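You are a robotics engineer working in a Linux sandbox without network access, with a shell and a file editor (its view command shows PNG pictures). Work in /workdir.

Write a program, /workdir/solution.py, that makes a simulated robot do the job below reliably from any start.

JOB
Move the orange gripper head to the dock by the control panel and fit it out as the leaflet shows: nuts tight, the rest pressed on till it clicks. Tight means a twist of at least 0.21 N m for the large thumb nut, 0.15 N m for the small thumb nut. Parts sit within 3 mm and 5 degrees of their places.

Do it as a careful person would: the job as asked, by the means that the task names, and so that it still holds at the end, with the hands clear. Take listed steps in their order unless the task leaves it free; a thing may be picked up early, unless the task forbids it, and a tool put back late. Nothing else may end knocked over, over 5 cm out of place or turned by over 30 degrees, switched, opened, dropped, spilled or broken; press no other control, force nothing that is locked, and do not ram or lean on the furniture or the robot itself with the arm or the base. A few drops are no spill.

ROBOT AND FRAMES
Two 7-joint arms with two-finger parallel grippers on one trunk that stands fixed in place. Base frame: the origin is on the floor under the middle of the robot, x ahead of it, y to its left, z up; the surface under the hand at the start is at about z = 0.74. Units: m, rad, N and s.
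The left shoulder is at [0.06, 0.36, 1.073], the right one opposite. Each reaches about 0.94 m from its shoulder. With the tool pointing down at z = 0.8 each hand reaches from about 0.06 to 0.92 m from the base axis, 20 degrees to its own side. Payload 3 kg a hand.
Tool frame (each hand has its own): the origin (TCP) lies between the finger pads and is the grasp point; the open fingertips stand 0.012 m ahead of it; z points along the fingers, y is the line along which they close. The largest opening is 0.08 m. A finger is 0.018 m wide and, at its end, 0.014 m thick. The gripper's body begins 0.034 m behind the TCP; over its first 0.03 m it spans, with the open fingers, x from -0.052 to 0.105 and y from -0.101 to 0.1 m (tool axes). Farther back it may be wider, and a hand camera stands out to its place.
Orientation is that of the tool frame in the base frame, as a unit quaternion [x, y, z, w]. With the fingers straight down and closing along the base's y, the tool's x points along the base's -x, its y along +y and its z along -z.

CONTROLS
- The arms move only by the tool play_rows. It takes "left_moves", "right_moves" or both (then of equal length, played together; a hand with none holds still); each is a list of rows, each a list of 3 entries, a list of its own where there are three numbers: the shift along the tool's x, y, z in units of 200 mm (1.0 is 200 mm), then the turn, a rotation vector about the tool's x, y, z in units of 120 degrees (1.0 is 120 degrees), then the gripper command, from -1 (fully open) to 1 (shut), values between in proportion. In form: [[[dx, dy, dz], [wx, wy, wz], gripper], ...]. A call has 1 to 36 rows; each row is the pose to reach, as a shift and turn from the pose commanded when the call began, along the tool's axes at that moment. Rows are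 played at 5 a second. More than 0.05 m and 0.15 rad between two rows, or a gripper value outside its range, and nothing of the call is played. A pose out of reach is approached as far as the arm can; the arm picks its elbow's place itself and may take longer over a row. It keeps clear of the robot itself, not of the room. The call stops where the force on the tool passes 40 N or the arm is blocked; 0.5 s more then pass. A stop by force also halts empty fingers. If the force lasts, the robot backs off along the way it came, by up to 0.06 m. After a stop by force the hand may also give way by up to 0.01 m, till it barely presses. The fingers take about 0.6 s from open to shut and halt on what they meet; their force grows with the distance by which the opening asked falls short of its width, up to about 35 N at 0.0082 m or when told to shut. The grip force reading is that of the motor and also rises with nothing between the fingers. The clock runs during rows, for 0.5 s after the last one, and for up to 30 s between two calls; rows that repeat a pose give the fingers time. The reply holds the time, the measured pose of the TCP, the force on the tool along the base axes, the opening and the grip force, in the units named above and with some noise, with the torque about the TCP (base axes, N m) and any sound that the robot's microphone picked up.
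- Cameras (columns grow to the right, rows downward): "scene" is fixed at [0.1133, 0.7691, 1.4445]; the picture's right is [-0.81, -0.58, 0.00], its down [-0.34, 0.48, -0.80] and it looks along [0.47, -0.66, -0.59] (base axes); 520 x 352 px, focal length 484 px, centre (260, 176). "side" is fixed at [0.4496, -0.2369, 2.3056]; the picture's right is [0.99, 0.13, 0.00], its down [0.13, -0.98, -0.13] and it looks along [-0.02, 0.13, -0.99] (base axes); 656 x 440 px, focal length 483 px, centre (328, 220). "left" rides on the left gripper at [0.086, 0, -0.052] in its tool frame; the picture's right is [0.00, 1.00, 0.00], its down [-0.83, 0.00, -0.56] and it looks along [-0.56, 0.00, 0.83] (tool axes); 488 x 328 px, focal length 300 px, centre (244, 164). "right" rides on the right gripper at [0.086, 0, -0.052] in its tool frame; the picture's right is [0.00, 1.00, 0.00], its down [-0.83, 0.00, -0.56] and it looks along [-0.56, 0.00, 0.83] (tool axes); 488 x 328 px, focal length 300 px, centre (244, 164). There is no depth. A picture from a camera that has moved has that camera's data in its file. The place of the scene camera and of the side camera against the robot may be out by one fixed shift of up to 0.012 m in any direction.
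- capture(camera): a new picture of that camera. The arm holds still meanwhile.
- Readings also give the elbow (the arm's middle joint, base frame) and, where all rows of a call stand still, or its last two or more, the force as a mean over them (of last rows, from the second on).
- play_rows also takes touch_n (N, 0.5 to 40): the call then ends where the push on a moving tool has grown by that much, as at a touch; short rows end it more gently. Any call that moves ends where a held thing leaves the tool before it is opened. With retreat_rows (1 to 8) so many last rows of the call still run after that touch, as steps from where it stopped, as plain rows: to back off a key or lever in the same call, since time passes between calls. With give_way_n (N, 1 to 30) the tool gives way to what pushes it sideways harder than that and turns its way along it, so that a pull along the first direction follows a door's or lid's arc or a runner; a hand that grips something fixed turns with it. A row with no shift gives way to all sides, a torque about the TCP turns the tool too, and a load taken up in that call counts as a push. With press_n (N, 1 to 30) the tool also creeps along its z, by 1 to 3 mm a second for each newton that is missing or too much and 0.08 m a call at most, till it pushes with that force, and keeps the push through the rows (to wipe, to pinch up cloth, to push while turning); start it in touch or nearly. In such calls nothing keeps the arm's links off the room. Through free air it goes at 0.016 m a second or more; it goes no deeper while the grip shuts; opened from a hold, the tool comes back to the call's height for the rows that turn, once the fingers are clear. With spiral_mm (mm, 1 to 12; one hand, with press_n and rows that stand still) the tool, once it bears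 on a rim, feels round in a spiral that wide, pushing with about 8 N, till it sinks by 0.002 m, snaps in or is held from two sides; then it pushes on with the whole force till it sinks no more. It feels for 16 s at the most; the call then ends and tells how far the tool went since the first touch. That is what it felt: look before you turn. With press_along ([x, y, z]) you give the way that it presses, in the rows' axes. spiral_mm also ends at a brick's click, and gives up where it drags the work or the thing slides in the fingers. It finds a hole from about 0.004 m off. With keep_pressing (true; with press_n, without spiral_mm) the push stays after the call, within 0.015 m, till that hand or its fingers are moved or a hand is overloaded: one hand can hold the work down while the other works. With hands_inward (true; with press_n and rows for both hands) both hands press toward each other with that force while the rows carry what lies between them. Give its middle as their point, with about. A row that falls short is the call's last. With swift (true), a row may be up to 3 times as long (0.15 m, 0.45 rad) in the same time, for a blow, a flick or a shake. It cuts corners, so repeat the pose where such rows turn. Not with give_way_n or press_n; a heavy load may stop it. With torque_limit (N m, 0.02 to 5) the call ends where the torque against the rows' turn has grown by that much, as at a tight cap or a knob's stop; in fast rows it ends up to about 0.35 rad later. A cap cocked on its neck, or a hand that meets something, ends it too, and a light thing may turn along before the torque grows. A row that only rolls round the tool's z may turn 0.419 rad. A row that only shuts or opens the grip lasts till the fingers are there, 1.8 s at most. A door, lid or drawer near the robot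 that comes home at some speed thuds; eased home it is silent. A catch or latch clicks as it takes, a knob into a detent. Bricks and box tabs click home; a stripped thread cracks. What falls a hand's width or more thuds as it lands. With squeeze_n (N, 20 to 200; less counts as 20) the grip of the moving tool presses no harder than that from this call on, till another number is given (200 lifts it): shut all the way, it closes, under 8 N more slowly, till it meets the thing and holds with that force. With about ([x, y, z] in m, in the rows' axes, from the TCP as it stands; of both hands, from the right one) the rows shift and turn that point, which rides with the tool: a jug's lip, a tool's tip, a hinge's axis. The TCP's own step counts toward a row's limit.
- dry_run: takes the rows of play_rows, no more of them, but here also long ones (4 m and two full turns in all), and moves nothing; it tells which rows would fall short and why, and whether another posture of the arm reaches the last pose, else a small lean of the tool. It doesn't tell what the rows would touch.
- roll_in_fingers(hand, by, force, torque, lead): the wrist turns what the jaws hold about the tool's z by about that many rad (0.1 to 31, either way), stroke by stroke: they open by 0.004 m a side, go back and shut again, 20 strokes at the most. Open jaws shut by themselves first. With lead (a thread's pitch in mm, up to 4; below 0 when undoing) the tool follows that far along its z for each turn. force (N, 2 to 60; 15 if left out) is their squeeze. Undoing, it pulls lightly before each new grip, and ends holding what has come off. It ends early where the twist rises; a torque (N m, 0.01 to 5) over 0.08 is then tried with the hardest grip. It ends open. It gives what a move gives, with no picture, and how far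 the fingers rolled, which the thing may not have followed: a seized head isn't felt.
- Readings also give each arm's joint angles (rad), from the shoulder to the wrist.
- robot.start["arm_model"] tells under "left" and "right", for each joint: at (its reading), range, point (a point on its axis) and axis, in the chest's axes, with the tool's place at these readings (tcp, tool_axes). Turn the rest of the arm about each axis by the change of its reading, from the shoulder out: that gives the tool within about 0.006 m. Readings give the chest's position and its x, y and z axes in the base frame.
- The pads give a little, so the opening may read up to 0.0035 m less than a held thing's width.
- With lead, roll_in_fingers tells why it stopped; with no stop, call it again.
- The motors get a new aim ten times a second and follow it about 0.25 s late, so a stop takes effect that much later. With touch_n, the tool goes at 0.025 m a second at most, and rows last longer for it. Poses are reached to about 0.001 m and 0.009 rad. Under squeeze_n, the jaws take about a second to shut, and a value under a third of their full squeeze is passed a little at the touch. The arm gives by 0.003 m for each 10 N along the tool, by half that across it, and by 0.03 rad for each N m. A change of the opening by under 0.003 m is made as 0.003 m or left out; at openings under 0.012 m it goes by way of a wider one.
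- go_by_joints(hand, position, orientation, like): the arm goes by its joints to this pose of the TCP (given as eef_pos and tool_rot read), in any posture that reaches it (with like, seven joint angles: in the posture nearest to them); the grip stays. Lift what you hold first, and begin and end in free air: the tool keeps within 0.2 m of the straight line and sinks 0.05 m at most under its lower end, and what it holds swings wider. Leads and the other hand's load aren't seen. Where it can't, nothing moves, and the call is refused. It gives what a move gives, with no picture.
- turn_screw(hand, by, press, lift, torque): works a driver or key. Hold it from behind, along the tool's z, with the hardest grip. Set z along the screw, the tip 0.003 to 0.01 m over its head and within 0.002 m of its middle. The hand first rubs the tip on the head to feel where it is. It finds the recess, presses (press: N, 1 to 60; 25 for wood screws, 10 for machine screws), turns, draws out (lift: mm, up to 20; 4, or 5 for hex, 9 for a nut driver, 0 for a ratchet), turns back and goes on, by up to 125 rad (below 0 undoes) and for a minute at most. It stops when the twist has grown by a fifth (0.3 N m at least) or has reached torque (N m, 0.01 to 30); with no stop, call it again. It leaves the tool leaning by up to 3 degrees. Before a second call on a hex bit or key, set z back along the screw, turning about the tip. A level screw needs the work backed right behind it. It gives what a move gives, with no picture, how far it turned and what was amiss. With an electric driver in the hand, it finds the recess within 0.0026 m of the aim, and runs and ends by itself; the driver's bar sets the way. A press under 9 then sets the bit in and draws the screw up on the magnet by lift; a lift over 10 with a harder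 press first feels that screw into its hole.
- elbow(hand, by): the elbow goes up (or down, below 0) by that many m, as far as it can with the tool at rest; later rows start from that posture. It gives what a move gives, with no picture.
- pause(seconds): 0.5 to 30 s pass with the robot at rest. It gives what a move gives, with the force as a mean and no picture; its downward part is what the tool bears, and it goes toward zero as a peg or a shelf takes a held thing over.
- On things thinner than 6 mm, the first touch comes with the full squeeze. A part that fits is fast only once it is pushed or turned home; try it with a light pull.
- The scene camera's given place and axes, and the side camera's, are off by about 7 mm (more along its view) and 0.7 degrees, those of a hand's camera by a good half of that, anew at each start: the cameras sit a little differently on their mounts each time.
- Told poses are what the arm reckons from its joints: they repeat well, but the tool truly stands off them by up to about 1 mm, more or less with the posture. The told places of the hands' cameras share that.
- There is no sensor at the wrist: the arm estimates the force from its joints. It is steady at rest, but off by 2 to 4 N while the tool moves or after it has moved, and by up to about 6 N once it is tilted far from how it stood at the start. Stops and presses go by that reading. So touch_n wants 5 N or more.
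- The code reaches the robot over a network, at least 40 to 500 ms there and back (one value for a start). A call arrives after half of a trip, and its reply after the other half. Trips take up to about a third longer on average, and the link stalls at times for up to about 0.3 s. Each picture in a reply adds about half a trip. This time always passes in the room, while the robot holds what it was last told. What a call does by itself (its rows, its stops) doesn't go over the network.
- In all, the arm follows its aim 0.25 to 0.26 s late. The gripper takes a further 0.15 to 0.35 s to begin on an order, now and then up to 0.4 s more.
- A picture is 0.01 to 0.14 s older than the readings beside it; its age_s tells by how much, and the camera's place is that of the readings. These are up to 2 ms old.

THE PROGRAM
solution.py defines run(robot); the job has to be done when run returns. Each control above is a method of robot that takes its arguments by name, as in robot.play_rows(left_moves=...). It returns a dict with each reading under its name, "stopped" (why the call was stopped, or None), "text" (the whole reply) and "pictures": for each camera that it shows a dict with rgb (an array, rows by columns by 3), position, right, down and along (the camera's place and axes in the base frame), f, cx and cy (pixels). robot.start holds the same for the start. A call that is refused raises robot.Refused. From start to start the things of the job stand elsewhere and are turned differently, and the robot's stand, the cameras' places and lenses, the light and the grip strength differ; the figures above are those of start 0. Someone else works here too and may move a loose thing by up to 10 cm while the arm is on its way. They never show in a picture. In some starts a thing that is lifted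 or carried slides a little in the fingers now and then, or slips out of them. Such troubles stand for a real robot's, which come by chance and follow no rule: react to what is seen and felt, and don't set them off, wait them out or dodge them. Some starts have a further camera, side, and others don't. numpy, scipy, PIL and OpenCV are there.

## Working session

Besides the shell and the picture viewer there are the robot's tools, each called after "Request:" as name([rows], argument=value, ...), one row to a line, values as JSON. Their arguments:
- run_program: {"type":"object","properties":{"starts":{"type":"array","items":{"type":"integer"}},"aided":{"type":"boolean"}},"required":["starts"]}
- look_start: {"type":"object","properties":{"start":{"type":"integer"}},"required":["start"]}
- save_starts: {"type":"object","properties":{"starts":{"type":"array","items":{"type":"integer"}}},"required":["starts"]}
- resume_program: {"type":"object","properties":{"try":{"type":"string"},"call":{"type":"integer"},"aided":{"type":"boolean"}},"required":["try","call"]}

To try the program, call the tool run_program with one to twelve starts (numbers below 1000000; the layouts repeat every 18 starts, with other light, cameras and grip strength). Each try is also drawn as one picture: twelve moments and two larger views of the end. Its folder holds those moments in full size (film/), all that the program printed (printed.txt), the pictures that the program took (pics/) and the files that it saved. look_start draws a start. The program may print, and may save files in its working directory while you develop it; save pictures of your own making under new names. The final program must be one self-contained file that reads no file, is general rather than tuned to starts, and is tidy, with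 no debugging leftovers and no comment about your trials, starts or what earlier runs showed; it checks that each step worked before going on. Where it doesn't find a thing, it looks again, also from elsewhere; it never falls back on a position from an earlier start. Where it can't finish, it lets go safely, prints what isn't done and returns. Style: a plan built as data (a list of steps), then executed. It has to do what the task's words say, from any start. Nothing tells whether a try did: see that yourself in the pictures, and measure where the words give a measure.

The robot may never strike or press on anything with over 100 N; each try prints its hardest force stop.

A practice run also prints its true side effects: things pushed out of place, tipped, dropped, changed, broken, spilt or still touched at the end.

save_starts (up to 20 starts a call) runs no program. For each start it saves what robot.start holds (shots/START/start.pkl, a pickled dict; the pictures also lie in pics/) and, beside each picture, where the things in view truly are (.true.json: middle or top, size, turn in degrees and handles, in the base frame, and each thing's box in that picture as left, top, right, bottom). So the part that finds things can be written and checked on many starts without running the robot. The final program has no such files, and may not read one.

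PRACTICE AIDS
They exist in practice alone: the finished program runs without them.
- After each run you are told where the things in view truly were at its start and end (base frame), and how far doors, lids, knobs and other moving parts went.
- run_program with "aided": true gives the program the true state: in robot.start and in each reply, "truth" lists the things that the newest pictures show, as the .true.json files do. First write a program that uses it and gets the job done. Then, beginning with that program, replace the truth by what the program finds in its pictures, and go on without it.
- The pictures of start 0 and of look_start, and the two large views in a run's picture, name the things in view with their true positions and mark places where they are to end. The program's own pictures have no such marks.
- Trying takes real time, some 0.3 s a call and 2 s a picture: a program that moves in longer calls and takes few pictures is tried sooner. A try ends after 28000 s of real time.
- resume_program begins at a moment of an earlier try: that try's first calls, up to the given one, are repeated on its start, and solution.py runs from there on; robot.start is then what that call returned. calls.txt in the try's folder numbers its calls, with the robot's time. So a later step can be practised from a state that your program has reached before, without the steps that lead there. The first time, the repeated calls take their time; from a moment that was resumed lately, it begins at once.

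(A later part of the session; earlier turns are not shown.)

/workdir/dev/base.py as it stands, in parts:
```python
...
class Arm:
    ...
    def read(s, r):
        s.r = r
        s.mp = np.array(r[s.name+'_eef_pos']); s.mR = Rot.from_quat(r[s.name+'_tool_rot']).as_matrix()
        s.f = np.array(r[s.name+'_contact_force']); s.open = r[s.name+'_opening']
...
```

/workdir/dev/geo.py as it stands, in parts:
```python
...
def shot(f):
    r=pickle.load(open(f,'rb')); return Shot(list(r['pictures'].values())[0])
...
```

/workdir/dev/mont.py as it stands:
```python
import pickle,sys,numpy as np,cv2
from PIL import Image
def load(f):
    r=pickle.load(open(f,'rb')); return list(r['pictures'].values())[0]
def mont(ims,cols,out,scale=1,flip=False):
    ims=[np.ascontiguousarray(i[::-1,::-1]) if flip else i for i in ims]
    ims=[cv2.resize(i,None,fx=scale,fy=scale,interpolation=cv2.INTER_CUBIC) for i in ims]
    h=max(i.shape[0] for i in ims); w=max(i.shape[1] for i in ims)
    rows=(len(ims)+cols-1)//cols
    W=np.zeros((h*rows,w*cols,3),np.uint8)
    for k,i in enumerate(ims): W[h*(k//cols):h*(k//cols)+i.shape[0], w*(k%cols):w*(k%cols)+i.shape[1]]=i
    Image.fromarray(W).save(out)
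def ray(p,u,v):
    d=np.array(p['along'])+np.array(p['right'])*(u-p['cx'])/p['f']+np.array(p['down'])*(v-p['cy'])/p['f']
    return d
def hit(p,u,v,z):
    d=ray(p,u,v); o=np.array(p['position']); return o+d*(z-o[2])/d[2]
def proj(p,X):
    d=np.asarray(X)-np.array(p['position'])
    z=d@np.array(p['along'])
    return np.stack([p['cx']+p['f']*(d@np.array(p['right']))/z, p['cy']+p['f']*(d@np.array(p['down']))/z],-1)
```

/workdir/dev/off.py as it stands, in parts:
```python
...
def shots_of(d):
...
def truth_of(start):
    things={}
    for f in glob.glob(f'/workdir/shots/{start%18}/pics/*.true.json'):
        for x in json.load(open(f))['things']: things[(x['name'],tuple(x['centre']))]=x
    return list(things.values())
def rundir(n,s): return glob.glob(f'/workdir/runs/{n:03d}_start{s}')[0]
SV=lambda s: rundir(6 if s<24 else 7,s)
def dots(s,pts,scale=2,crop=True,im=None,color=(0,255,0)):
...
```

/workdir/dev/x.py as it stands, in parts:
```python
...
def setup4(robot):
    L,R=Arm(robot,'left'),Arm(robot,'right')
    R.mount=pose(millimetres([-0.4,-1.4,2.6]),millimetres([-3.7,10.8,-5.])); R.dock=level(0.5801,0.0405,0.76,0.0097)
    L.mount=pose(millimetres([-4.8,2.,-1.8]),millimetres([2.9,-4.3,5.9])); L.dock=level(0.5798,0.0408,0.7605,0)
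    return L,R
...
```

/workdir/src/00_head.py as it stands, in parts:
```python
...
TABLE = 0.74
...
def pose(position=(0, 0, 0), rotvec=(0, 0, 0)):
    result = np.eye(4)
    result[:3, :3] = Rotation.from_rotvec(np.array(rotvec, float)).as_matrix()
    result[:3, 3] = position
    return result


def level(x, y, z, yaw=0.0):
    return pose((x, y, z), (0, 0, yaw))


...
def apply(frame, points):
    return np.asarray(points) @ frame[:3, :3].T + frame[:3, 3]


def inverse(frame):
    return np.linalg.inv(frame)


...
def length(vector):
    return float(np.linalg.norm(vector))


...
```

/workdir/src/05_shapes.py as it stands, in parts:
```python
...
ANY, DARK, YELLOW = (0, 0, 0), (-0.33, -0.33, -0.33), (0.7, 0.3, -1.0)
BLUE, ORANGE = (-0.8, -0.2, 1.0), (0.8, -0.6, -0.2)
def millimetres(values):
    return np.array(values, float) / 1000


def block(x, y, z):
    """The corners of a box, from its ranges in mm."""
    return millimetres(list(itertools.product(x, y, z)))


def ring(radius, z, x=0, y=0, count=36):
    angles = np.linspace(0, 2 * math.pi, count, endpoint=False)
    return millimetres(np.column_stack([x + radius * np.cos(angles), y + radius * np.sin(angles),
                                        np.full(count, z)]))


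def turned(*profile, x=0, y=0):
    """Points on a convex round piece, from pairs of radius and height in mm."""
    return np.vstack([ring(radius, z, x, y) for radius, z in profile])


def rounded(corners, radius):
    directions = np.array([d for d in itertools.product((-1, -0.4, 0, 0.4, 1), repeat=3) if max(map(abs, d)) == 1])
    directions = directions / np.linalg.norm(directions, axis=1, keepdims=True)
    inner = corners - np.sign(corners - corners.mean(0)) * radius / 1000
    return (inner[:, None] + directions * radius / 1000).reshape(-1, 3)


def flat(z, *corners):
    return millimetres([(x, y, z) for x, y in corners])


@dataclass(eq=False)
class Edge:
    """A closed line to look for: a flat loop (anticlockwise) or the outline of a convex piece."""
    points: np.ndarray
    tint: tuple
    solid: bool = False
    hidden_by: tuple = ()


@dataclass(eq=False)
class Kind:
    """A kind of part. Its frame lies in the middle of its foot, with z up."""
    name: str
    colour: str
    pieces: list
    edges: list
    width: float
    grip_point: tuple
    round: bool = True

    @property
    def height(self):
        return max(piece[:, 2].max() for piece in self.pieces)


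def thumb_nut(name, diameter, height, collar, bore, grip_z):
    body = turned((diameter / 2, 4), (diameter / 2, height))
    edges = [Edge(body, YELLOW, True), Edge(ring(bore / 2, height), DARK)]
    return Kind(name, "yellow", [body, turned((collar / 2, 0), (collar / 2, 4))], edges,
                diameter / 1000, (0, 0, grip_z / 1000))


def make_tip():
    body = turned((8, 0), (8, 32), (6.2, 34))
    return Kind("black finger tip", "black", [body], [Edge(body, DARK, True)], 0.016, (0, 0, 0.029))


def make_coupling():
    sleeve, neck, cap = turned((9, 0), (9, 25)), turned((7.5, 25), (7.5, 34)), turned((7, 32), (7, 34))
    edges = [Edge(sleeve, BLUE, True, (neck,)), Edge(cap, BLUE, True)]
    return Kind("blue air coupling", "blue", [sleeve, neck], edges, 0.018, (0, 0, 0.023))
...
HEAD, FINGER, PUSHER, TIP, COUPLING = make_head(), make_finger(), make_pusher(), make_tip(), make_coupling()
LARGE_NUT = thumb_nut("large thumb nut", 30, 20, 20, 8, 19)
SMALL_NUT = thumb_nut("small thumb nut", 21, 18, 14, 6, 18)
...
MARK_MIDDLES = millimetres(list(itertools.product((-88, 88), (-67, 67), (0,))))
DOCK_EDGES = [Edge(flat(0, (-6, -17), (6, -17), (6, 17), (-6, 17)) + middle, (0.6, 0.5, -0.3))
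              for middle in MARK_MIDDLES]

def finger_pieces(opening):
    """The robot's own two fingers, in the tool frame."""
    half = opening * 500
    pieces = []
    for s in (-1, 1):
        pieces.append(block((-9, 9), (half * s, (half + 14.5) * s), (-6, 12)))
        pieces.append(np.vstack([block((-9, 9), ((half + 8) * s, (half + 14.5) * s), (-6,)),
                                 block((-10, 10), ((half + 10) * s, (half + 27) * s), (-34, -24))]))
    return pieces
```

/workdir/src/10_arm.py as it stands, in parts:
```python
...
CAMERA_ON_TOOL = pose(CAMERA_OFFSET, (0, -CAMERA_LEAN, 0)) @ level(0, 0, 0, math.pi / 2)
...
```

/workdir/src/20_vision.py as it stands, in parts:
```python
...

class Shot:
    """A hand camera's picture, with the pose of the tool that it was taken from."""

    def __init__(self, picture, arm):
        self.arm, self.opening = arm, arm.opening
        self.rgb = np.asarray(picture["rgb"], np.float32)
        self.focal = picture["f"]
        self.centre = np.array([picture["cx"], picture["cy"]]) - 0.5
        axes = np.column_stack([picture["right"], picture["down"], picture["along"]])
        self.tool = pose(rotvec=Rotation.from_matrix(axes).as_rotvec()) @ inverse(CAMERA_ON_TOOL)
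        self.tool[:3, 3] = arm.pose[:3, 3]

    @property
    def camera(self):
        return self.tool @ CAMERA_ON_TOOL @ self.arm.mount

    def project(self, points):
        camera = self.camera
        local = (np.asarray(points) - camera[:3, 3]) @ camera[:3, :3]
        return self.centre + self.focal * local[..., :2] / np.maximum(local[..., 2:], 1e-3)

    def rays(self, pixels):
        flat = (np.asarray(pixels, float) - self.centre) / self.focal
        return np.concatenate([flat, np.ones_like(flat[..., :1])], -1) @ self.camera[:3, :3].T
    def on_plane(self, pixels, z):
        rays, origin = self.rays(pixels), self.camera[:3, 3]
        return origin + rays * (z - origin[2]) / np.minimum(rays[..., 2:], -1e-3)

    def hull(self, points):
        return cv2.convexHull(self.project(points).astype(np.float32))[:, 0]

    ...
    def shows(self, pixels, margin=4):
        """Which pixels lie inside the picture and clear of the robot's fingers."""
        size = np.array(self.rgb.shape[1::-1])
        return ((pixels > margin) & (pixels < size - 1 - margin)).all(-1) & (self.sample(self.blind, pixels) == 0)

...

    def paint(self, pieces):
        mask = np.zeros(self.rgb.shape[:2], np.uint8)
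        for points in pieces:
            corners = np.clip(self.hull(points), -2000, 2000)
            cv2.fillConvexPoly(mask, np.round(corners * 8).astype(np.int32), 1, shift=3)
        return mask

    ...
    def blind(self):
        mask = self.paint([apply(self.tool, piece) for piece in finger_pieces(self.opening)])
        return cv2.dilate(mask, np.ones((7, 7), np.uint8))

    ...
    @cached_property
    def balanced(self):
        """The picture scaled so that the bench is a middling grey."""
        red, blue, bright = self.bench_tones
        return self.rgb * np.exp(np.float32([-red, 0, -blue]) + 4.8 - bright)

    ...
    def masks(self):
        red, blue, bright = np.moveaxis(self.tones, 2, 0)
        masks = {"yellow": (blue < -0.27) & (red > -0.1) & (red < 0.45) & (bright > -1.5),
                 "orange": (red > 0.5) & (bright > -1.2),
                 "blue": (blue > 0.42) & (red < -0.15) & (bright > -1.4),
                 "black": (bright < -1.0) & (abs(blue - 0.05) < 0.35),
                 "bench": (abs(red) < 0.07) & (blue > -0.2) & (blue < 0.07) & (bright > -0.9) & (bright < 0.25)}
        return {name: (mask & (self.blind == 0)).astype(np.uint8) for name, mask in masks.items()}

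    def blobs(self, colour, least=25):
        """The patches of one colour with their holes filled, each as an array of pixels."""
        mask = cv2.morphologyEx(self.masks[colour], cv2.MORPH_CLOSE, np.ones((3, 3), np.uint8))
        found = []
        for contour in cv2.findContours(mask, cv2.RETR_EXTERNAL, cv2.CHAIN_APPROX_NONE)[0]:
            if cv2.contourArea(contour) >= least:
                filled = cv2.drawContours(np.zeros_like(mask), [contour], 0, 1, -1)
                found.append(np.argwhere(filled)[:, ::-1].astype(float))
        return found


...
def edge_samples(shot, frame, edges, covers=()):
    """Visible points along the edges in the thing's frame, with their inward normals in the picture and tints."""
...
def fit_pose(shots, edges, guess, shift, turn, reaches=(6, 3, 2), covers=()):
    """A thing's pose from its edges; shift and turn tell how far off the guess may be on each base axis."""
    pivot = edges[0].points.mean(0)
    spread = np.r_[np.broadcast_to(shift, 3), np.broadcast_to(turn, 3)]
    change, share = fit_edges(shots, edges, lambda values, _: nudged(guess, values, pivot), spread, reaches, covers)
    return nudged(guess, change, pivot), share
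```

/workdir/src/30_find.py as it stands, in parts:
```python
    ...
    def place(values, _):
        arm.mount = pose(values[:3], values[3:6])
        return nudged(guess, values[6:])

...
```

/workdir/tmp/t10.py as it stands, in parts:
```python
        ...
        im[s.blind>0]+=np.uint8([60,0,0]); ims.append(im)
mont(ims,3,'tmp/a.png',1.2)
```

Request:
resume_program(try="011_start4", call=135, aided=true)

```text
start 4: the program ran to its end; ended at 487 s after 175 calls; force stops 0; side effects: none; picture: runs/013_start4/film.png
truly, at the start (base frame, m): orange gripper head middle [0.638, 0.252, 0.792], turned 7.0 degrees; gripper finger middle [0.588, -0.271, 0.754], turned 46.0 degrees; gripper finger middle [0.6, -0.424, 0.754], turned 132.0 degrees; large thumb nut middle [0.412, -0.156, 0.75], turned -63.0 degrees; large thumb nut middle [0.388, -0.219, 0.75], turned 33.0 degrees; small thumb nut middle [0.584, -0.083, 0.749], turned 134.0 degrees; small thumb nut middle [0.505, -0.159, 0.749], turned -89.0 degrees; yellow part pusher middle [0.701, 0.078, 0.76], turned -121.0 degrees; black finger tip middle [0.422, -0.362, 0.757], turned -106.0 degrees; black finger tip middle [0.663, -0.275, 0.757], turned 110.0 degrees; black finger tip middle [0.692, -0.375, 0.757], turned 27.0 degrees; black finger tip middle [0.42, 0.043, 0.757], turned 121.0 degrees; blue air coupling middle [0.465, -0.223, 0.757], turned -146.0 degrees; blue air coupling middle [0.68, -0.111, 0.757], turned -45.0 degrees; leaflet middle [0.882, 0.383, 0.873], turned -90.0 degrees
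truly, at the end (base frame, m): orange gripper head middle [0.58, 0.039, 0.803], turned -90.0 degrees; gripper finger middle [0.58, 0.083, 0.835], turned 89.0 degrees; gripper finger middle [0.6, -0.424, 0.754], turned 132.0 degrees; large thumb nut middle [0.512, 0.04, 0.778], turned -67.0 degrees; large thumb nut middle [0.388, -0.219, 0.75], turned 33.0 degrees; small thumb nut middle [0.584, -0.083, 0.749], turned 134.0 degrees; small thumb nut middle [0.505, -0.159, 0.749], turned -89.0 degrees; yellow part pusher middle [0.58, 0.039, 0.835], turned -121.0 degrees; black finger tip middle [0.55, 0.067, 0.852], turned -103.0 degrees; black finger tip middle [0.663, -0.275, 0.757], turned 110.0 degrees; black finger tip middle [0.692, -0.375, 0.757], turned 27.0 degrees; black finger tip middle [0.42, 0.043, 0.757], turned 121.0 degrees; blue air coupling middle [0.58, -0.054, 0.807], turned -55.0 degrees; blue air coupling middle [0.68, -0.111, 0.757], turned -45.0 degrees
r along as the tool got"]
12.4 [([0.581, 0.039, 0.847], -121.0, 0)]
spiral t=381.3 pos=[0.5796, 0.0403, 0.8529] F=[0.1, 0.5, 0.3] T=[0.05, 0.11, -0.18] open=0.0307 ['the left tool went since the first touch: [-0.0017, 0.0002, -0.0118]', 'heard: snap', 'stopped in row 2 (left hand): it sank and bears again, or is held from two sides; the commanded pose is now the measured one']
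0.5 [([0.58, 0.039, 0.835], -121.0, 0)] 98
blue air coupling at [ 0.4652 -0.2234  0.7402] 0.82
lifted t=402.7 pos=[0.4651, -0.2244, 0.8131] F=[-1.0, 0.7, -0.6] T=[-0.24, -0.08, -0.12] open=0.0173 []
held [ 0.   0.6 23.5] [-0.5 -0.  23.6] 0.003 1.0
touch t=415.1 pos=[0.5799, -0.0538, 0.8243] F=[-2.1, 0.6, 0.3] T=[-0.28, -0.05, 0.11] open=0.0173 ["stopped in row 4 (right hand): the force on the tool changed by as much as was asked; the commanded pose now lies on the row's line, as far along as the tool got"]
10.7 [([0.58, -0.054, 0.818], -55.0, 0)]
spiral t=419.6 pos=[0.5799, -0.0538, 0.8133] F=[-1.7, -0.5, -0.3] T=[-0.23, -0.14, 0.34] open=0.0173 ['the right tool went since the first touch: [-0.0001, -0.0001, -0.01]', 'heard: snap', 'stopped in row 2 (right hand): it sank and bears again, or is held from two sides; the commanded pose is now the measured one']
-0.3 [([0.58, -0.054, 0.807], -55.0, 0)] 126
gripper finger at [ 0.5885 -0.2714  0.7392] 0.94
lifted t=431.9 pos=[0.592, -0.2679, 0.804] F=[-0.3, 1.6, -2.3] T=[-0.31, -0.09, 0.06] open=0.0218 []
held [ 4.6 -0.  15.2] [ 4.6 -0.1 14.9] 0.006 0.92
touch t=441.3 pos=[0.5802, 0.0885, 0.8359] F=[-1.2, -3.3, 0.5] T=[-0.17, -0.18, 0.28] open=0.0218 []
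-1.0 [([0.58, 0.084, 0.835], 89.0, 0)]
black finger tip at [ 0.4218 -0.3617  0.7399] 1.0
lifted t=458.6 pos=[0.4218, -0.3619, 0.8189] F=[-0.8, -1.1, -1.8] T=[0.1, 0.02, -0.06] open=0.0144 []
held [ 0.3 -0.1 29.3] [-1.9  0.1 30.4] 0.006 1.0
touch t=470.8 pos=[0.5479, 0.0671, 0.8702] F=[-0.4, 1.9, -2.1] T=[-0.17, -0.41, 0.25] open=0.015 ["stopped in row 6 (right hand): the force on the tool changed by as much as was asked; the commanded pose now lies on the row's line, as far along as the tool got"]
2.7 [([0.548, 0.067, 0.858], -106.0, 1)]
spiral t=484.5 pos=[0.545, 0.0671, 0.8614] F=[0.3, -0.8, 1.4] T=[0.06, -0.11, 0.09] open=0.015 ['the right tool went since the first touch: [-0.0021, -0.0002, -0.0071]', 'heard: snap', 'stopped in row 2 (right hand): it sank and bears again, or is held from two sides; the commanded pose is now the measured one']
-6.0 [([0.546, 0.067, 0.85], -103.0, 7)] 171
```

```bash
cd /workdir; head -25 runs/013_start4/printed.txt
```

```text
11.6 -35.0 -0.3 [-0.3, -0.34, -0.28, -0.3] 0.0286 []
9.4 -37.0 -0.13 [-0.09, -0.13, -0.15, -0.16] 0.0286 []
6.7 -40.0 -0.17 [-0.1, -0.17, -0.22, -0.18] 0.0286 []
4.2 -42.0 -0.08 [0.0, -0.11, -0.08, -0.11] 0.0286 []
1.7 -44.0 0.01 [0.04, 0.01, 0.08, -0.08] 0.0286 []
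-0.6 -47.0 -0.04 [0.02, -0.06, -0.02, -0.12] 0.0286 []
-3.1 -49.0 -0.04 [0.02, -0.02, -0.09, -0.08] 0.0286 []
-5.4 -51.0 -0.02 [0.08, -0.03, -0.05, -0.1] 0.0286 []
-8.0 -53.0 -0.03 [0.03, -0.04, -0.08, -0.04] 0.0286 []
-10.6 -56.0 0.05 [0.12, 0.07, -0.07, 0.07] 0.0286 []
-13.0 -58.0 -0.03 [0.15, 0.05, -0.16, -0.16] 0.0286 []
-15.5 -60.0 0.06 [0.2, -0.09, 0.1, 0.04] 0.0286 []
-17.8 -62.0 -0.07 [0.31, -0.12, -0.24, -0.23] 0.0286 []
-20.5 -64.0 -0.03 [0.26, -0.01, -0.21, -0.16] 0.0286 []
-22.6 -66.0 0.19 [0.42, 0.34, 0.19, -0.2] 0.0288 []
-25.4 -67.0 0.23 [0.36, 0.21, 0.15, 0.21] 0.029 []
-27.9 -67.0 0.26 [0.37, 0.29, 0.2, 0.17] 0.0291 []
-30.1 -67.0 0.11 [0.32, 0.01, 0.04, 0.06] 0.0293 []
yellow part pusher at [0.7007 0.0789 0.7402] 0.99
lifted t=370.4 pos=[0.6999, 0.0792, 0.8278] F=[1.0, 1.4, -0.6] T=[0.0, 0.18, -0.16] open=0.0307 []
held [-0.  -0.2 37.6] [ 1.4 -0.2 36.4] 0.02 0.98
touch t=378.4 pos=[0.5806, 0.0401, 0.8648] F=[1.0, 1.1, -0.3] T=[-0.01, 0.16, -0.18] open=0.0307 ["stopped in row 3 (left hand): the force on the tool changed by as much as was asked; the commanded pose now lies on the row's line, as far along as the tool got"]
12.4 [([0.581, 0.039, 0.847], -121.0, 0)]
spiral t=381.3 pos=[0.5796, 0.0403, 0.8529] F=[0.1, 0.5, 0.3] T=[0.05, 0.11, -0.18] open=0.0307 ['the left tool went since the first touch: [-0.0017, 0.0002, -0.0118]', 'heard: snap', 'stopped in row 2 (left hand): it sank and bears again, or is held from two sides; the commanded pose is now the measured one']
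0.5 [([0.58, 0.039, 0.835], -121.0, 0)] 98
```

```bash
cd /workdir && cat > tmp/t11.py <<'E'
exec(open('/workdir/dev/off.py').read()); exec(open('/workdir/dev/x.py').read())
cases=[]
def setm(arms):
    class R: start=log[0][2]
    L,Rr=setup4(R); arms['left'].mount=L.mount; arms['right'].mount=Rr.mount
for n,items in ((13,[(PUSHER,.038),(COUPLING,.023),(FINGER,.015),(TIP,.029)]),(12,[(SMALL_NUT,.018)]),(9,[(LARGE_NUT,.019)])):
    arms,shots,log=shots_of(rundir(n,4)); setm(arms)
    for kind,gz in items:
        for s in shots:
            t=s.truth if isinstance(s.truth,list) else s.truth['things']
            near=[x for x in t if x['name']==kind.name and math.dist(x['centre'],s.tool[:3,3])<0.025]
            if near and s.opening<kind.width+0.002 and s.tool[2,3]>0.8:
                x=near[0]; fr=level(*x['centre'][:2],x['centre'][2]-kind.height/2,math.radians(x['yaw']))
                cases.append((kind,s,fr))
ims=[]
for kind,s,fr in cases:
    out=[]
    base=s.balanced.copy()
    for g in (1,1.6,2.2):
        s.__dict__['balanced']=(120*(base/120)**g).astype(np.float32)
        f,share=fit_pose([s],kind.edges,fr,0.003,0.02,(6,3,2,2))
        out.append(f"{((inverse(s.tool)@f)[:3,3]*1e3).round(1)} {share:.2f}")
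    s.__dict__['balanced']=base
    print(kind.name[:14].ljust(14),((inverse(s.tool)@fr)[:3,3]*1e3).round(1),*out,sep=' | ')
    if len(ims)==0 or ims[-1][0] is not kind: ims.append((kind,dots(s,apply(f,edge_samples(s,f,kind.edges)[:,:3]),3)))
mont([i for k,i in ims],3,'tmp/a.png')
E
python3 tmp/t11.py
```

```text
yellow part pu | [-1.  -0.2 37.8] | [ 1.4 -0.2 36.4] 0.99 | [ 1.5 -0.2 36.4] 0.98 | [ 1.6 -0.2 36.3] 0.94
yellow part pu | [ 0.2 -0.9 37.5] | [ 1.8 -0.2 36. ] 0.99 | [ 1.7 -0.2 36.2] 0.98 | [ 1.8 -0.1 36.2] 0.94
yellow part pu | [ 0.2 -1.2 37.9] | [ 2.  -0.1 36.2] 0.95 | [ 2.1 -0.1 36.2] 0.96 | [ 2.2 -0.1 36.1] 0.95
blue air coupl | [ 0.2  0.5 23.1] | [-0.5 -0.  23.5] 1.00 | [ 2.6 -0.2 21.3] 1.00 | [ 3.2 -0.2 20.8] 1.00
blue air coupl | [-0.4  0.8 24.2] | [ 1.6 -0.2 21.9] 1.00 | [ 1.3 -0.2 22.1] 1.00 | [ 1.1 -0.2 22.3] 1.00
blue air coupl | [ 0.4  0.  23.3] | [ 1.4 -0.2 21.8] 1.00 | [ 1.2 -0.2 21.9] 1.00 | [ 1.  -0.2 22. ] 1.00
gripper finger | [ 4.3 -0.1 14. ] | [ 4.5 -0.2 14.9] 0.93 | [ 4.1 -0.3 15.1] 0.88 | [ 4.1 -0.3 15.1] 0.89
gripper finger | [ 4.6 -0.2 15.3] | [ 4.3 -0.3 15. ] 0.96 | [ 4.3 -0.3 15. ] 0.95 | [ 4.3 -0.3 15. ] 0.94
gripper finger | [ 4.5  0.1 14.9] | [ 4.2 -0.2 15. ] 0.44 | [ 4.2 -0.2 15. ] 0.44 | [ 4.2 -0.2 15. ] 0.44
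black finger t | [-0.2 -0.2 28.9] | [-2.6  0.1 31.2] 1.00 | [-2.4  0.1 31. ] 1.00 | [-2.3  0.1 30.9] 1.00
black finger t | [-0.2 -0.  29.7] | [-0.8  0.1 29.6] 1.00 | [-0.6  0.1 29.4] 1.00 | [-0.4  0.1 29.2] 1.00
black finger t | [-0.7  0.2 28.4] | [-4.3 -0.  30.4] 1.00 | [-4.4 -0.  30.5] 1.00 | [-3.8  0.  30. ] 1.00
small thumb nu | [ 0.   0.1 17.3] | [-0.2 -0.2 17.5] 0.71 | [ 0.2 -0.2 17.2] 0.73 | [ 0.3 -0.2 17.1] 0.71
small thumb nu | [ 0.5 -0.  17.5] | [-0.1 -0.1 17.5] 0.67 | [ 0.2 -0.1 17.3] 0.66 | [ 0.4 -0.  17.2] 0.66
small thumb nu | [-0.3 -0.5 17.9] | [-0.5 -0.1 17.6] 0.71 | [-0.4 -0.2 17.5] 0.69 | [-0.4 -0.3 17.5] 0.68
small thumb nu | [ 0.2 -0.5 18. ] | [ 0.5 -0.2 17.4] 0.72 | [ 0.6 -0.2 17.3] 0.70 | [ 1.1 -0.2 17.1] 0.74
large thumb nu | [ 0.9 -0.4 19.1] | [-1.6  0.  19.5] 0.78 | [-0.7 -0.1 19. ] 0.79 | [-0.  -0.1 18.5] 0.79
large thumb nu | [ 0.7 -0.4 19.8] | [-2.9  0.4 20.9] 0.51 | [-2.2  0.2 20.4] 0.44 | [-1.9  0.3 20.1] 0.46
large thumb nu | [ 1.  -0.8 19.2] | [-0.1 -0.  18.1] 0.62 | [-0.6 -0.1 18.8] 0.69 | [-0.2  0.  18.6] 0.77
large thumb nu | [ 0.1 -0.5 19.1] | [-3.   0.1 20.9] 0.51 | [-0.4 -0.1 18.6] 0.78 | [-0.3 -0.1 18.5] 0.78
```

View /workdir/tmp/a.png

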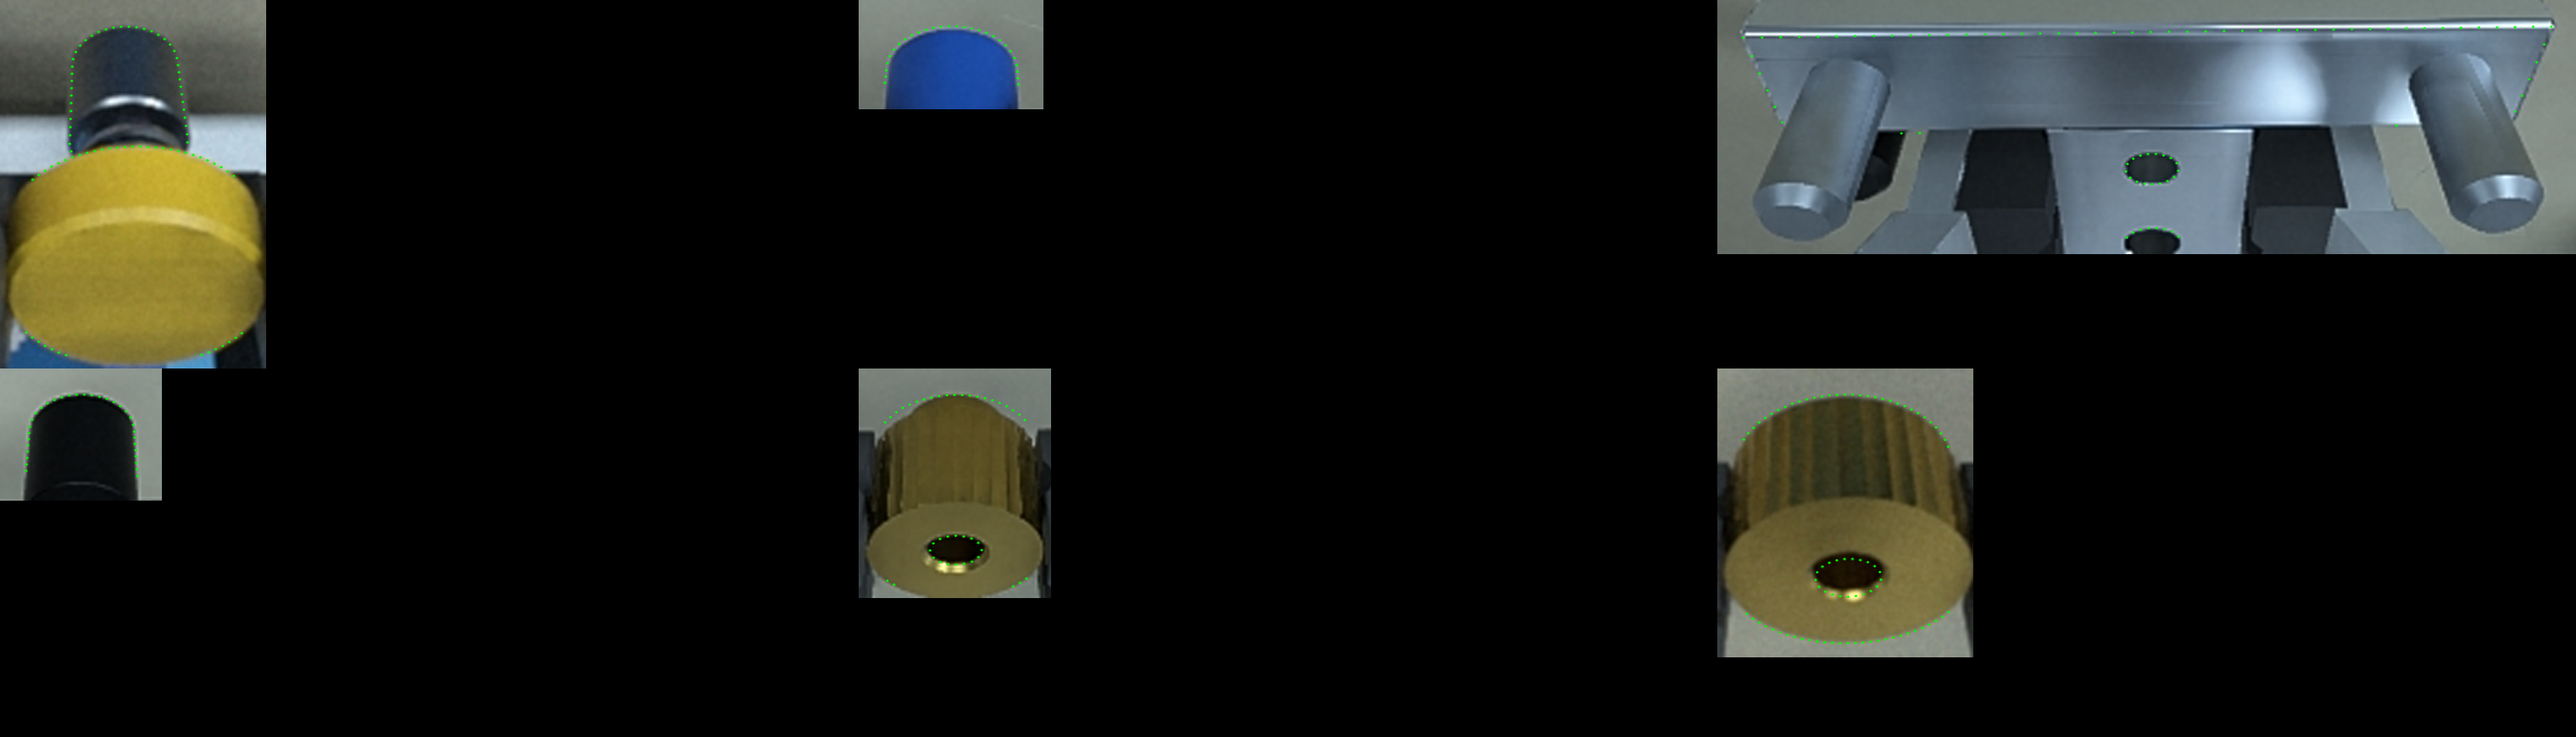

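```bash
cd /workdir && python3 - <<'E'
import re
p='src/05_shapes.py'; s=open(p).read()
i=s.index('@dataclass(eq=False)\nclass Kind'); j=s.index('def finger_pieces')
s=s[:i]+'''@dataclass(eq=False)
class Kind:
    """A kind of part. Its frame lies in the middle of its foot, with z up.

    pieces are convex, each with a colour; the first is the one to recognise it by.
    """
    name: str
    pieces: list
    colours: list
    edges: list
    width: float = 0.0
    grip_point: tuple = (0, 0, 0)
    round: bool = True

    @cached_property
    def points(self):
        return np.vstack(self.pieces)

    @cached_property
    def height(self):
        return self.points[:, 2].max()


@dataclass(eq=False)
class Part:
    kind: Kind
    frame: np.ndarray
    score: float = 1.0

    @property
    def pieces(self):
        return [apply(self.frame, piece) for piece in self.kind.pieces]

    @property
    def middle(self):
        return apply(self.frame, (0, 0, self.kind.height / 2))


def make_nut(name, diameter, height, foot, bore):
    body, collar = turned((diameter / 2, 4), (diameter / 2, height)), turned((foot / 2, 0), (foot / 2, 4))
    edges = [Edge(body, YELLOW, True, (collar,)), Edge(collar, YELLOW, True, (body,))]
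    return Kind(name, [body, collar, ring(bore / 2, height)], ["yellow", "yellow", "dark"], edges,
                diameter / 1000, (0, 0, 0.018))


def make_tip():
    body = turned((8, 0), (8, 32), (6.2, 34))
    return Kind("black finger tip", [body], ["black"], [Edge(body, DARK, True)], 0.016, (0, 0, 0.029))


def make_coupling():
    sleeve, neck, cap = turned((9, 0), (9, 25)), turned((7.5, 25), (7.5, 32)), turned((7, 32), (7, 34))
    edges = [Edge(sleeve, BLUE, True, (neck, cap)), Edge(cap, BLUE, True, (sleeve,))]
    return Kind("blue air coupling", [sleeve, neck, cap], ["blue", "any", "blue"], edges, 0.018, (0, 0, 0.026))


def make_pusher():
    cap, foot = turned((16, 30), (16, 39), (15, 40)), turned((8.5, 0), (8.5, 16))
    spring = turned((7, 16), (7, 30))
    edges = [Edge(cap, YELLOW, True, (foot, spring)), Edge(foot, DARK, True, (cap, spring))]
    return Kind("yellow part pusher", [cap, foot, spring], ["yellow", "dark", "any"], edges, 0.032, (0, 0, 0.036))


def make_finger():
    top = flat(14, (-25, -39), (-9.5, -39), (-9.5, -11), (25, -11), (25, 11), (-9.5, 11), (-9.5, 39), (-25, 39))
    pins = tuple(turned((4, 14), (4, 28), x=-17, y=y) for y in (-30, 30))
    pieces = [block((-25, -9.5), (-39, 39), (0, 14)), block((-9.5, 25), (-11, 11), (0, 14)), *pins]
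    edges = [Edge(top, ANY, False, pins), Edge(ring(3, 14, -2), DARK, False, pins),
             Edge(ring(3.5, 14, 14), DARK, False, pins)]
    return Kind("gripper finger", pieces, ["any"] * 4, edges, 0.022, (0.005, 0, 0.015), round=False)


def make_head():
    body = rounded(block((-69, 69), (-28, 28), (0, 55)), 3)
    bar = block((-16, 16), (-84, 84), (0, 8))
    ends = tuple(block((69 * s, 108 * s), (-15, 15), (0, 30)) for s in (-1, 1))
    jaws = tuple(block((14.5 * s, 69 * s), (-11, 11), (55, 61)) for s in (-1, 1))
    studs = tuple(turned((3, 61), (3, 87), x=58 * s) for s in (-1, 1))
    pins = (turned((4.5, 55), (4.5, 68)), *(turned((2.5, 61), (2.5, 68), x=42 * s) for s in (-1, 1)))
    nipples = tuple(turned((3.5, 30), (3.5, 43), x=93 * s) for s in (-1, 1))
    edges = [Edge(body, ORANGE, True, (*jaws, *studs, *ends)),
             Edge(flat(8, (-16, -84), (16, -84), (16, 84), (-16, 84)), ANY, False, (body,))]
    edges += [Edge(ring(4.5, 8, y=68 * s), DARK, False, (body,)) for s in (-1, 1)]
    edges += [Edge(jaw, tuple(-w for w in ORANGE), True, (*studs, *pins)) for jaw in jaws]
    pieces = [body, bar, *ends, *jaws, *studs, *pins, *nipples]
    return Kind("orange gripper head", pieces, ["orange"] + ["any"] * (len(pieces) - 1), edges,
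                0.056, (0, 0, 0.049), round=False)


def make_dock():
    """The dock's frame lies in the middle of its top."""
    mark = flat(0, (-6, -17), (6, -17), (6, 17), (-6, 17))
    pieces = [block((-95, 95), (-85, 85), (-20, 0)), block((-85, 85), (-104, 104), (-20, -15)),
              *(turned((4, 0), (4, 21), x=x) for x in (-68, 68))]
    return Kind("dock", pieces, ["any"] * 4, [Edge(mark + middle, (0.6, 0.5, -0.3)) for middle in MARK_MIDDLES])


MARK_MIDDLES = millimetres(list(itertools.product((-88, 88), (-67, 67), (0,))))
DOCK, HEAD, FINGER = make_dock(), make_head(), make_finger()
PUSHER, TIP, COUPLING = make_pusher(), make_tip(), make_coupling()
LARGE_NUT = make_nut("large thumb nut", 30, 20, 20, 8)
SMALL_NUT = make_nut("small thumb nut", 21, 18, 14, 6)
SMALL_KINDS = (LARGE_NUT, SMALL_NUT, FINGER, PUSHER, TIP, COUPLING)


'''+s[j:]
open(p,'w').write(s)
p='src/30_find.py'; s=open(p).read()
s=s.replace('DOCK_EDGES','DOCK.edges')
s+='''

def likeness(shot, part, known):
    """How well the picture's colours match the part and the bare surface round it, from 0 to 1."""
    pieces = part.pieces
    pixels = shot.project(np.vstack(pieces))
    if shot.shows(pixels, 1).mean() < 0.9:
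        return 0.0
    rim = max(3, round(np.ptp(pixels, axis=0).max() / 12))
    corner = np.maximum(pixels.min(0).astype(int) - rim - 2, 0)
    window = np.s_[corner[1]:int(pixels[:, 1].max()) + rim + 3, corner[0]:int(pixels[:, 0].max()) + rim + 3]
    masks = {name: mask[window] for name, mask in shot.masks.items()}
    inside, agreed = np.zeros_like(masks["any"]), np.zeros(masks["any"].shape)
    eye = shot.camera[:3, 3]
    for piece, colour in sorted(zip(pieces, part.kind.colours), key=lambda pair: -length(pair[0].mean(0) - eye)):
        area = shot.paint([piece], corner, inside.shape) > 0
        inside[area] = 1
        agreed[area] = 0.4 * masks["any"][area] + 0.6 * masks[colour][area]
    around = (cv2.dilate(inside, disc(rim)) > inside) & (known[window] == 0)
    bare = 1 - masks["any"][around].mean() if around.sum() > 10 else 0.0
    return min(1.0, bare / 0.6) * agreed.sum() / (inside.sum() + masks[part.kind.colours[0]][around].sum())


def placed_at(shot, kind, rest, pixel):
    """The part resting so on the bench that the piece to recognise it by is seen at this pixel."""
    pieces = kind.pieces[:1] if kind.round else kind.pieces[:2]
    middle = apply(rest, np.mean([piece.mean(0) for piece in pieces], 0))
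    return Part(kind, pose(shot.on_plane(pixel, TABLE + middle[2]) - middle) @ rest)


def rests(kind):
    return [level(0, 0, 0, yaw) for yaw in ([0] if kind.round else np.arange(0, 2 * math.pi, math.pi / 12))]


def find_parts(shot, fixed):
    """The small parts in a picture, apart from those that are fixed in place."""
    known = cv2.dilate(shot.paint([piece for part in fixed for piece in part.pieces]), disc(3))
    found = []
    for colour in ("yellow", "blue", "black", "any"):
        for blob in shot.blobs(colour, known=known):
            size = np.ptp(shot.on_plane(blob, TABLE + 0.015), axis=0).max()
            if not (0.045 < size < 0.13 if colour == "any" else 0.01 < size < 0.08):
                continue
            options = [placed_at(shot, kind, rest, blob.mean(0))
                       for kind in SMALL_KINDS if kind.colours[0] == colour for rest in rests(kind)]
            for part in options:
                part.score = likeness(shot, part, known)
            found.append(max(options, key=lambda part: part.score))
    return [part for part in found if part.score > 0.3]
'''
open(p,'w').write(s)
p='src/20_vision.py'; s=open(p).read()
s=s.replace('''    def paint(self, pieces):
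        mask = np.zeros(self.rgb.shape[:2], np.uint8)
        for points in pieces:
            corners = np.clip(self.hull(points), -2000, 2000)
''','''    def paint(self, pieces, corner=0, shape=None):
        """A mask of the pieces, over the whole picture or a window of it."""
        mask = np.zeros(shape or self.rgb.shape[:2], np.uint8)
        for points in pieces:
            corners = np.clip(self.hull(points) - corner, -20000, 20000)
''')
s=s.replace('''        return {name: (mask &''','''        masks.update(any=~masks["bench"], dark=bright < -0.6)
        return {name: (mask &''')
s=s.replace('''    def blobs(self, colour, least=25):
        """The patches of one colour with their holes filled, each as an array of pixels."""
        mask = cv2.morphologyEx(self.masks[colour], cv2.MORPH_CLOSE, np.ones((3, 3), np.uint8))
''','''    def blobs(self, colour, least=25, known=0):
        """The patches of one colour with their holes filled, each as an array of pixels."""
        mask = cv2.morphologyEx(self.masks[colour] * (known == 0), cv2.MORPH_CLOSE, disc(1))
        mask = cv2.morphologyEx(mask, cv2.MORPH_OPEN, disc(1))
''')
s=s.replace('''class Shot:''','''def disc(radius):
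    return cv2.getStructuringElement(cv2.MORPH_ELLIPSE, (2 * radius + 1, 2 * radius + 1))


class Shot:''')
s=s.replace("cv2.dilate(mask, np.ones((7, 7), np.uint8))","cv2.dilate(mask, disc(3))")
s=s.replace('''    @property
    def camera(self):
        return self.tool @ CAMERA_ON_TOOL @ self.arm.mount
''','''    @property
    def camera(self):
        return self.tool @ CAMERA_ON_TOOL @ self.arm.mount
''')
s=s.replace("cv2.findContours(mask, cv2.RETR_EXTERNAL,","cv2.findContours(mask, cv2.RETR_LIST,")
open(p,'w').write(s)
E
cat > tmp/t12.py <<'E'
exec(open('/workdir/dev/off.py').read())
import collections
rows=[]; t0=time.time(); n=0
for st in range(18,36):
    arms,shots,log=shots_of(SV(st)); T=[x for x in truth_of(st)]
    best=collections.defaultdict(float)
    for s in shots:
        n+=1
        for p in find_parts(s,[]):
            d,x=min(((math.dist(x['centre'][:2],p.middle[:2]),i) for i,x in enumerate(T)))
            ok=d<0.025 and T[x]['name']==p.kind.name
            rows.append((st,s.call,p.kind.name,p.score,ok,T[x]['name'] if d<0.03 else None,p.middle[:2].round(3)))
            if ok: best[x]=max(best[x],p.score)
    for i,x in enumerate(T):
        if x['name'] not in('leaflet',HEAD.name) and best[i]<0.62: print('weak',st,x['name'],x['centre'],round(best[i],2))
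print((time.time()-t0)/n)
for k in SMALL_KINDS:
    g=[r[3] for r in rows if r[2]==k.name and r[4]]; print(k.name,len(g),np.percentile(g,[0,5,25,50,100]).round(2))
for r in sorted([r for r in rows if not r[4]],key=lambda r:-r[3])[:25]: print(r)
E
python3 tmp/t12.py
```

```text
weak 19 notebook [0.85, -0.3, 0.746] 0.0
weak 20 black finger tip [0.806, -0.177, 0.757] 0.0
weak 21 blue air coupling [0.628, 0.063, 0.757] 0.48
weak 21 notebook [0.8, -0.2, 0.746] 0.0
weak 23 notebook [0.9, -0.25, 0.746] 0.0
weak 24 notebook [0.85, -0.25, 0.746] 0.0
weak 24 two-way radio [0.9, -0.41, 0.832] 0.0
weak 25 gripper finger [0.791, -0.146, 0.754] 0.37
weak 25 black finger tip [0.828, 0.04, 0.757] 0.0
weak 25 blue air coupling [0.856, -0.212, 0.757] 0.0
weak 27 notebook [0.8, -0.35, 0.746] 0.0
weak 28 gripper finger [0.377, -0.187, 0.754] 0.0
weak 28 gripper finger [0.497, -0.439, 0.754] 0.0
weak 28 large thumb nut [0.459, -0.226, 0.75] 0.0
weak 28 large thumb nut [0.36, -0.277, 0.75] 0.0
weak 28 small thumb nut [0.516, -0.231, 0.749] 0.0
weak 28 small thumb nut [0.51, -0.296, 0.749] 0.0
weak 28 black finger tip [0.665, -0.052, 0.757] 0.0
weak 28 black finger tip [0.647, -0.332, 0.757] 0.0
weak 28 black finger tip [0.382, -0.326, 0.757] 0.0
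weak 28 black finger tip [0.638, -0.39, 0.757] 0.0
weak 28 blue air coupling [0.399, -0.386, 0.757] 0.0
weak 28 blue air coupling [0.587, -0.369, 0.757] 0.0
weak 28 notebook [0.85, -0.35, 0.746] 0.0
weak 28 two-way radio [0.9, -0.51, 0.832] 0.0
weak 29 black finger tip [0.351, 0.083, 0.757] 0.56
weak 30 gripper finger [0.724, -0.514, 0.754] 0.58
weak 30 black finger tip [0.627, -0.419, 0.757] 0.62
weak 31 gripper finger [0.685, -0.481, 0.754] 0.0
weak 31 gripper finger [0.648, -0.367, 0.754] 0.0
weak 31 large thumb nut [0.418, -0.255, 0.75] 0.0
weak 31 large thumb nut [0.45, -0.341, 0.75] 0.0
weak 31 small thumb nut [0.554, -0.134, 0.749] 0.0
weak 31 small thumb nut [0.46, -0.2, 0.749] 0.0
weak 31 yellow part pusher [0.415, -0.034, 0.76] 0.0
weak 31 black finger tip [0.635, -0.184, 0.757] 0.0
weak 31 black finger tip [0.537, -0.503, 0.757] 0.0
weak 31 black finger tip [0.585, -0.248, 0.757] 0.0
weak 31 black finger tip [0.415, -0.429, 0.757] 0.0
weak 31 blue air coupling [0.611, -0.136, 0.757] 0.0
weak 31 blue air coupling [0.524, -0.389, 0.757] 0.0
weak 32 notebook [0.9, -0.3, 0.746] 0.0
weak 33 black finger tip [0.408, -0.338, 0.757] 0.6
weak 34 yellow part pusher [0.798, 0.101, 0.76] 0.0
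0.0765148335032993
large thumb nut 84 [0.42 0.8  0.85 0.87 0.95]
small thumb nut 123 [0.31 0.35 0.77 0.81 0.92]
gripper finger 97 [0.31 0.38 0.69 0.76 0.83]
yellow part pusher 34 [0.34 0.72 0.9  0.91 0.97]
black finger tip 176 [0.54 0.61 0.67 0.69 0.79]
blue air coupling 138 [0.4  0.44 0.63 0.73 0.89]
(31, 9, 'large thumb nut', np.float64(0.9091383812010445), False, 'yellow part pusher', array([ 0.411, -0.032]))
(21, 9, 'small thumb nut', np.float64(0.7301131925409382), False, 'large thumb nut', array([ 0.398, -0.157]))
(26, 15, 'small thumb nut', np.float64(0.655760135874213), False, 'large thumb nut', array([ 0.491, -0.108]))
(28, 7, 'large thumb nut', np.float64(0.6524526813880125), False, 'yellow part pusher', array([0.482, 0.117]))
(28, 2, 'black finger tip', np.float64(0.6326086956521739), False, None, array([0.761, 0.434]))
(31, 7, 'small thumb nut', np.float64(0.612727849760594), False, 'large thumb nut', array([ 0.419, -0.252]))
(28, 9, 'large thumb nut', np.float64(0.6067731878307403), False, 'yellow part pusher', array([0.469, 0.117]))
(27, 2, 'blue air coupling', np.float64(0.5949748743718593), False, 'leaflet', array([0.802, 0.345]))
(31, 7, 'large thumb nut', np.float64(0.5905463928973682), False, 'yellow part pusher', array([ 0.418, -0.034]))
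(28, 2, 'blue air coupling', np.float64(0.5857954545454546), False, None, array([0.766, 0.321]))
(31, 2, 'gripper finger', np.float64(0.5647568608570053), False, None, array([0.836, 0.268]))
(24, 15, 'gripper finger', np.float64(0.5475792988313856), False, None, array([ 0.773, -0.289]))
(34, 2, 'large thumb nut', np.float64(0.5429234338747101), False, 'yellow part pusher', array([0.805, 0.072]))
(31, 17, 'small thumb nut', np.float64(0.542886408970834), False, 'large thumb nut', array([ 0.422, -0.257]))
(29, 13, 'small thumb nut', np.float64(0.5256603773584906), False, 'large thumb nut', array([ 0.483, -0.101]))
(21, 17, 'gripper finger', np.float64(0.5253100905129064), False, 'small thumb nut', array([ 0.558, -0.137]))
(30, 9, 'small thumb nut', np.float64(0.5119989115090906), False, 'large thumb nut', array([ 0.425, -0.036]))
(28, 2, 'black finger tip', np.float64(0.5119047619047619), False, None, array([0.764, 0.402]))
(28, 2, 'gripper finger', np.float64(0.5116725735386993), False, None, array([0.743, 0.044]))
(28, 11, 'large thumb nut', np.float64(0.5082415027665411), False, 'yellow part pusher', array([0.467, 0.119]))
(21, 15, 'gripper finger', np.float64(0.5060827250608273), False, None, array([ 0.744, -0.258]))
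(21, 9, 'gripper finger', np.float64(0.5041319608989986), False, None, array([ 0.731, -0.154]))
(27, 2, 'black finger tip', np.float64(0.49873417721518987), False, None, array([0.805, 0.426]))
(31, 2, 'gripper finger', np.float64(0.4954682779456193), False, None, array([0.79 , 0.195]))
(27, 2, 'small thumb nut', np.float64(0.4951167728237792), False, None, array([0.816, 0.583]))
```

```bash
cd /workdir && cat >> dev/off.py <<'E'
def maskview(s):
    im=np.full(s.rgb.shape,(255,0,255),np.uint8)
    for n,c in (('bench',(150,140,120)),('any',(255,255,255)),('yellow',(255,220,0)),('orange',(255,90,0)),('blue',(0,80,255)),('black',(0,0,0))): im[s.masks[n]>0]=c
    return im
E
python3 - <<'E'
exec(open('/workdir/dev/off.py').read())
ims=[]
for st,k in ((28,6),(31,6),(21,3)):
    arms,shots,log=shots_of(SV(st)); s=shots[k]; ims+=[s.rgb.astype(np.uint8),maskview(s)]; print(s.bench_tones)
mont(ims[0::2]+ims[1::2],3,'tmp/a.png')
E
```

```text
[ 0.04 -0.18  4.7 ]
[ 0.04 -0.18  4.7 ]
[ 0.0553 -0.1996  4.6928]
```

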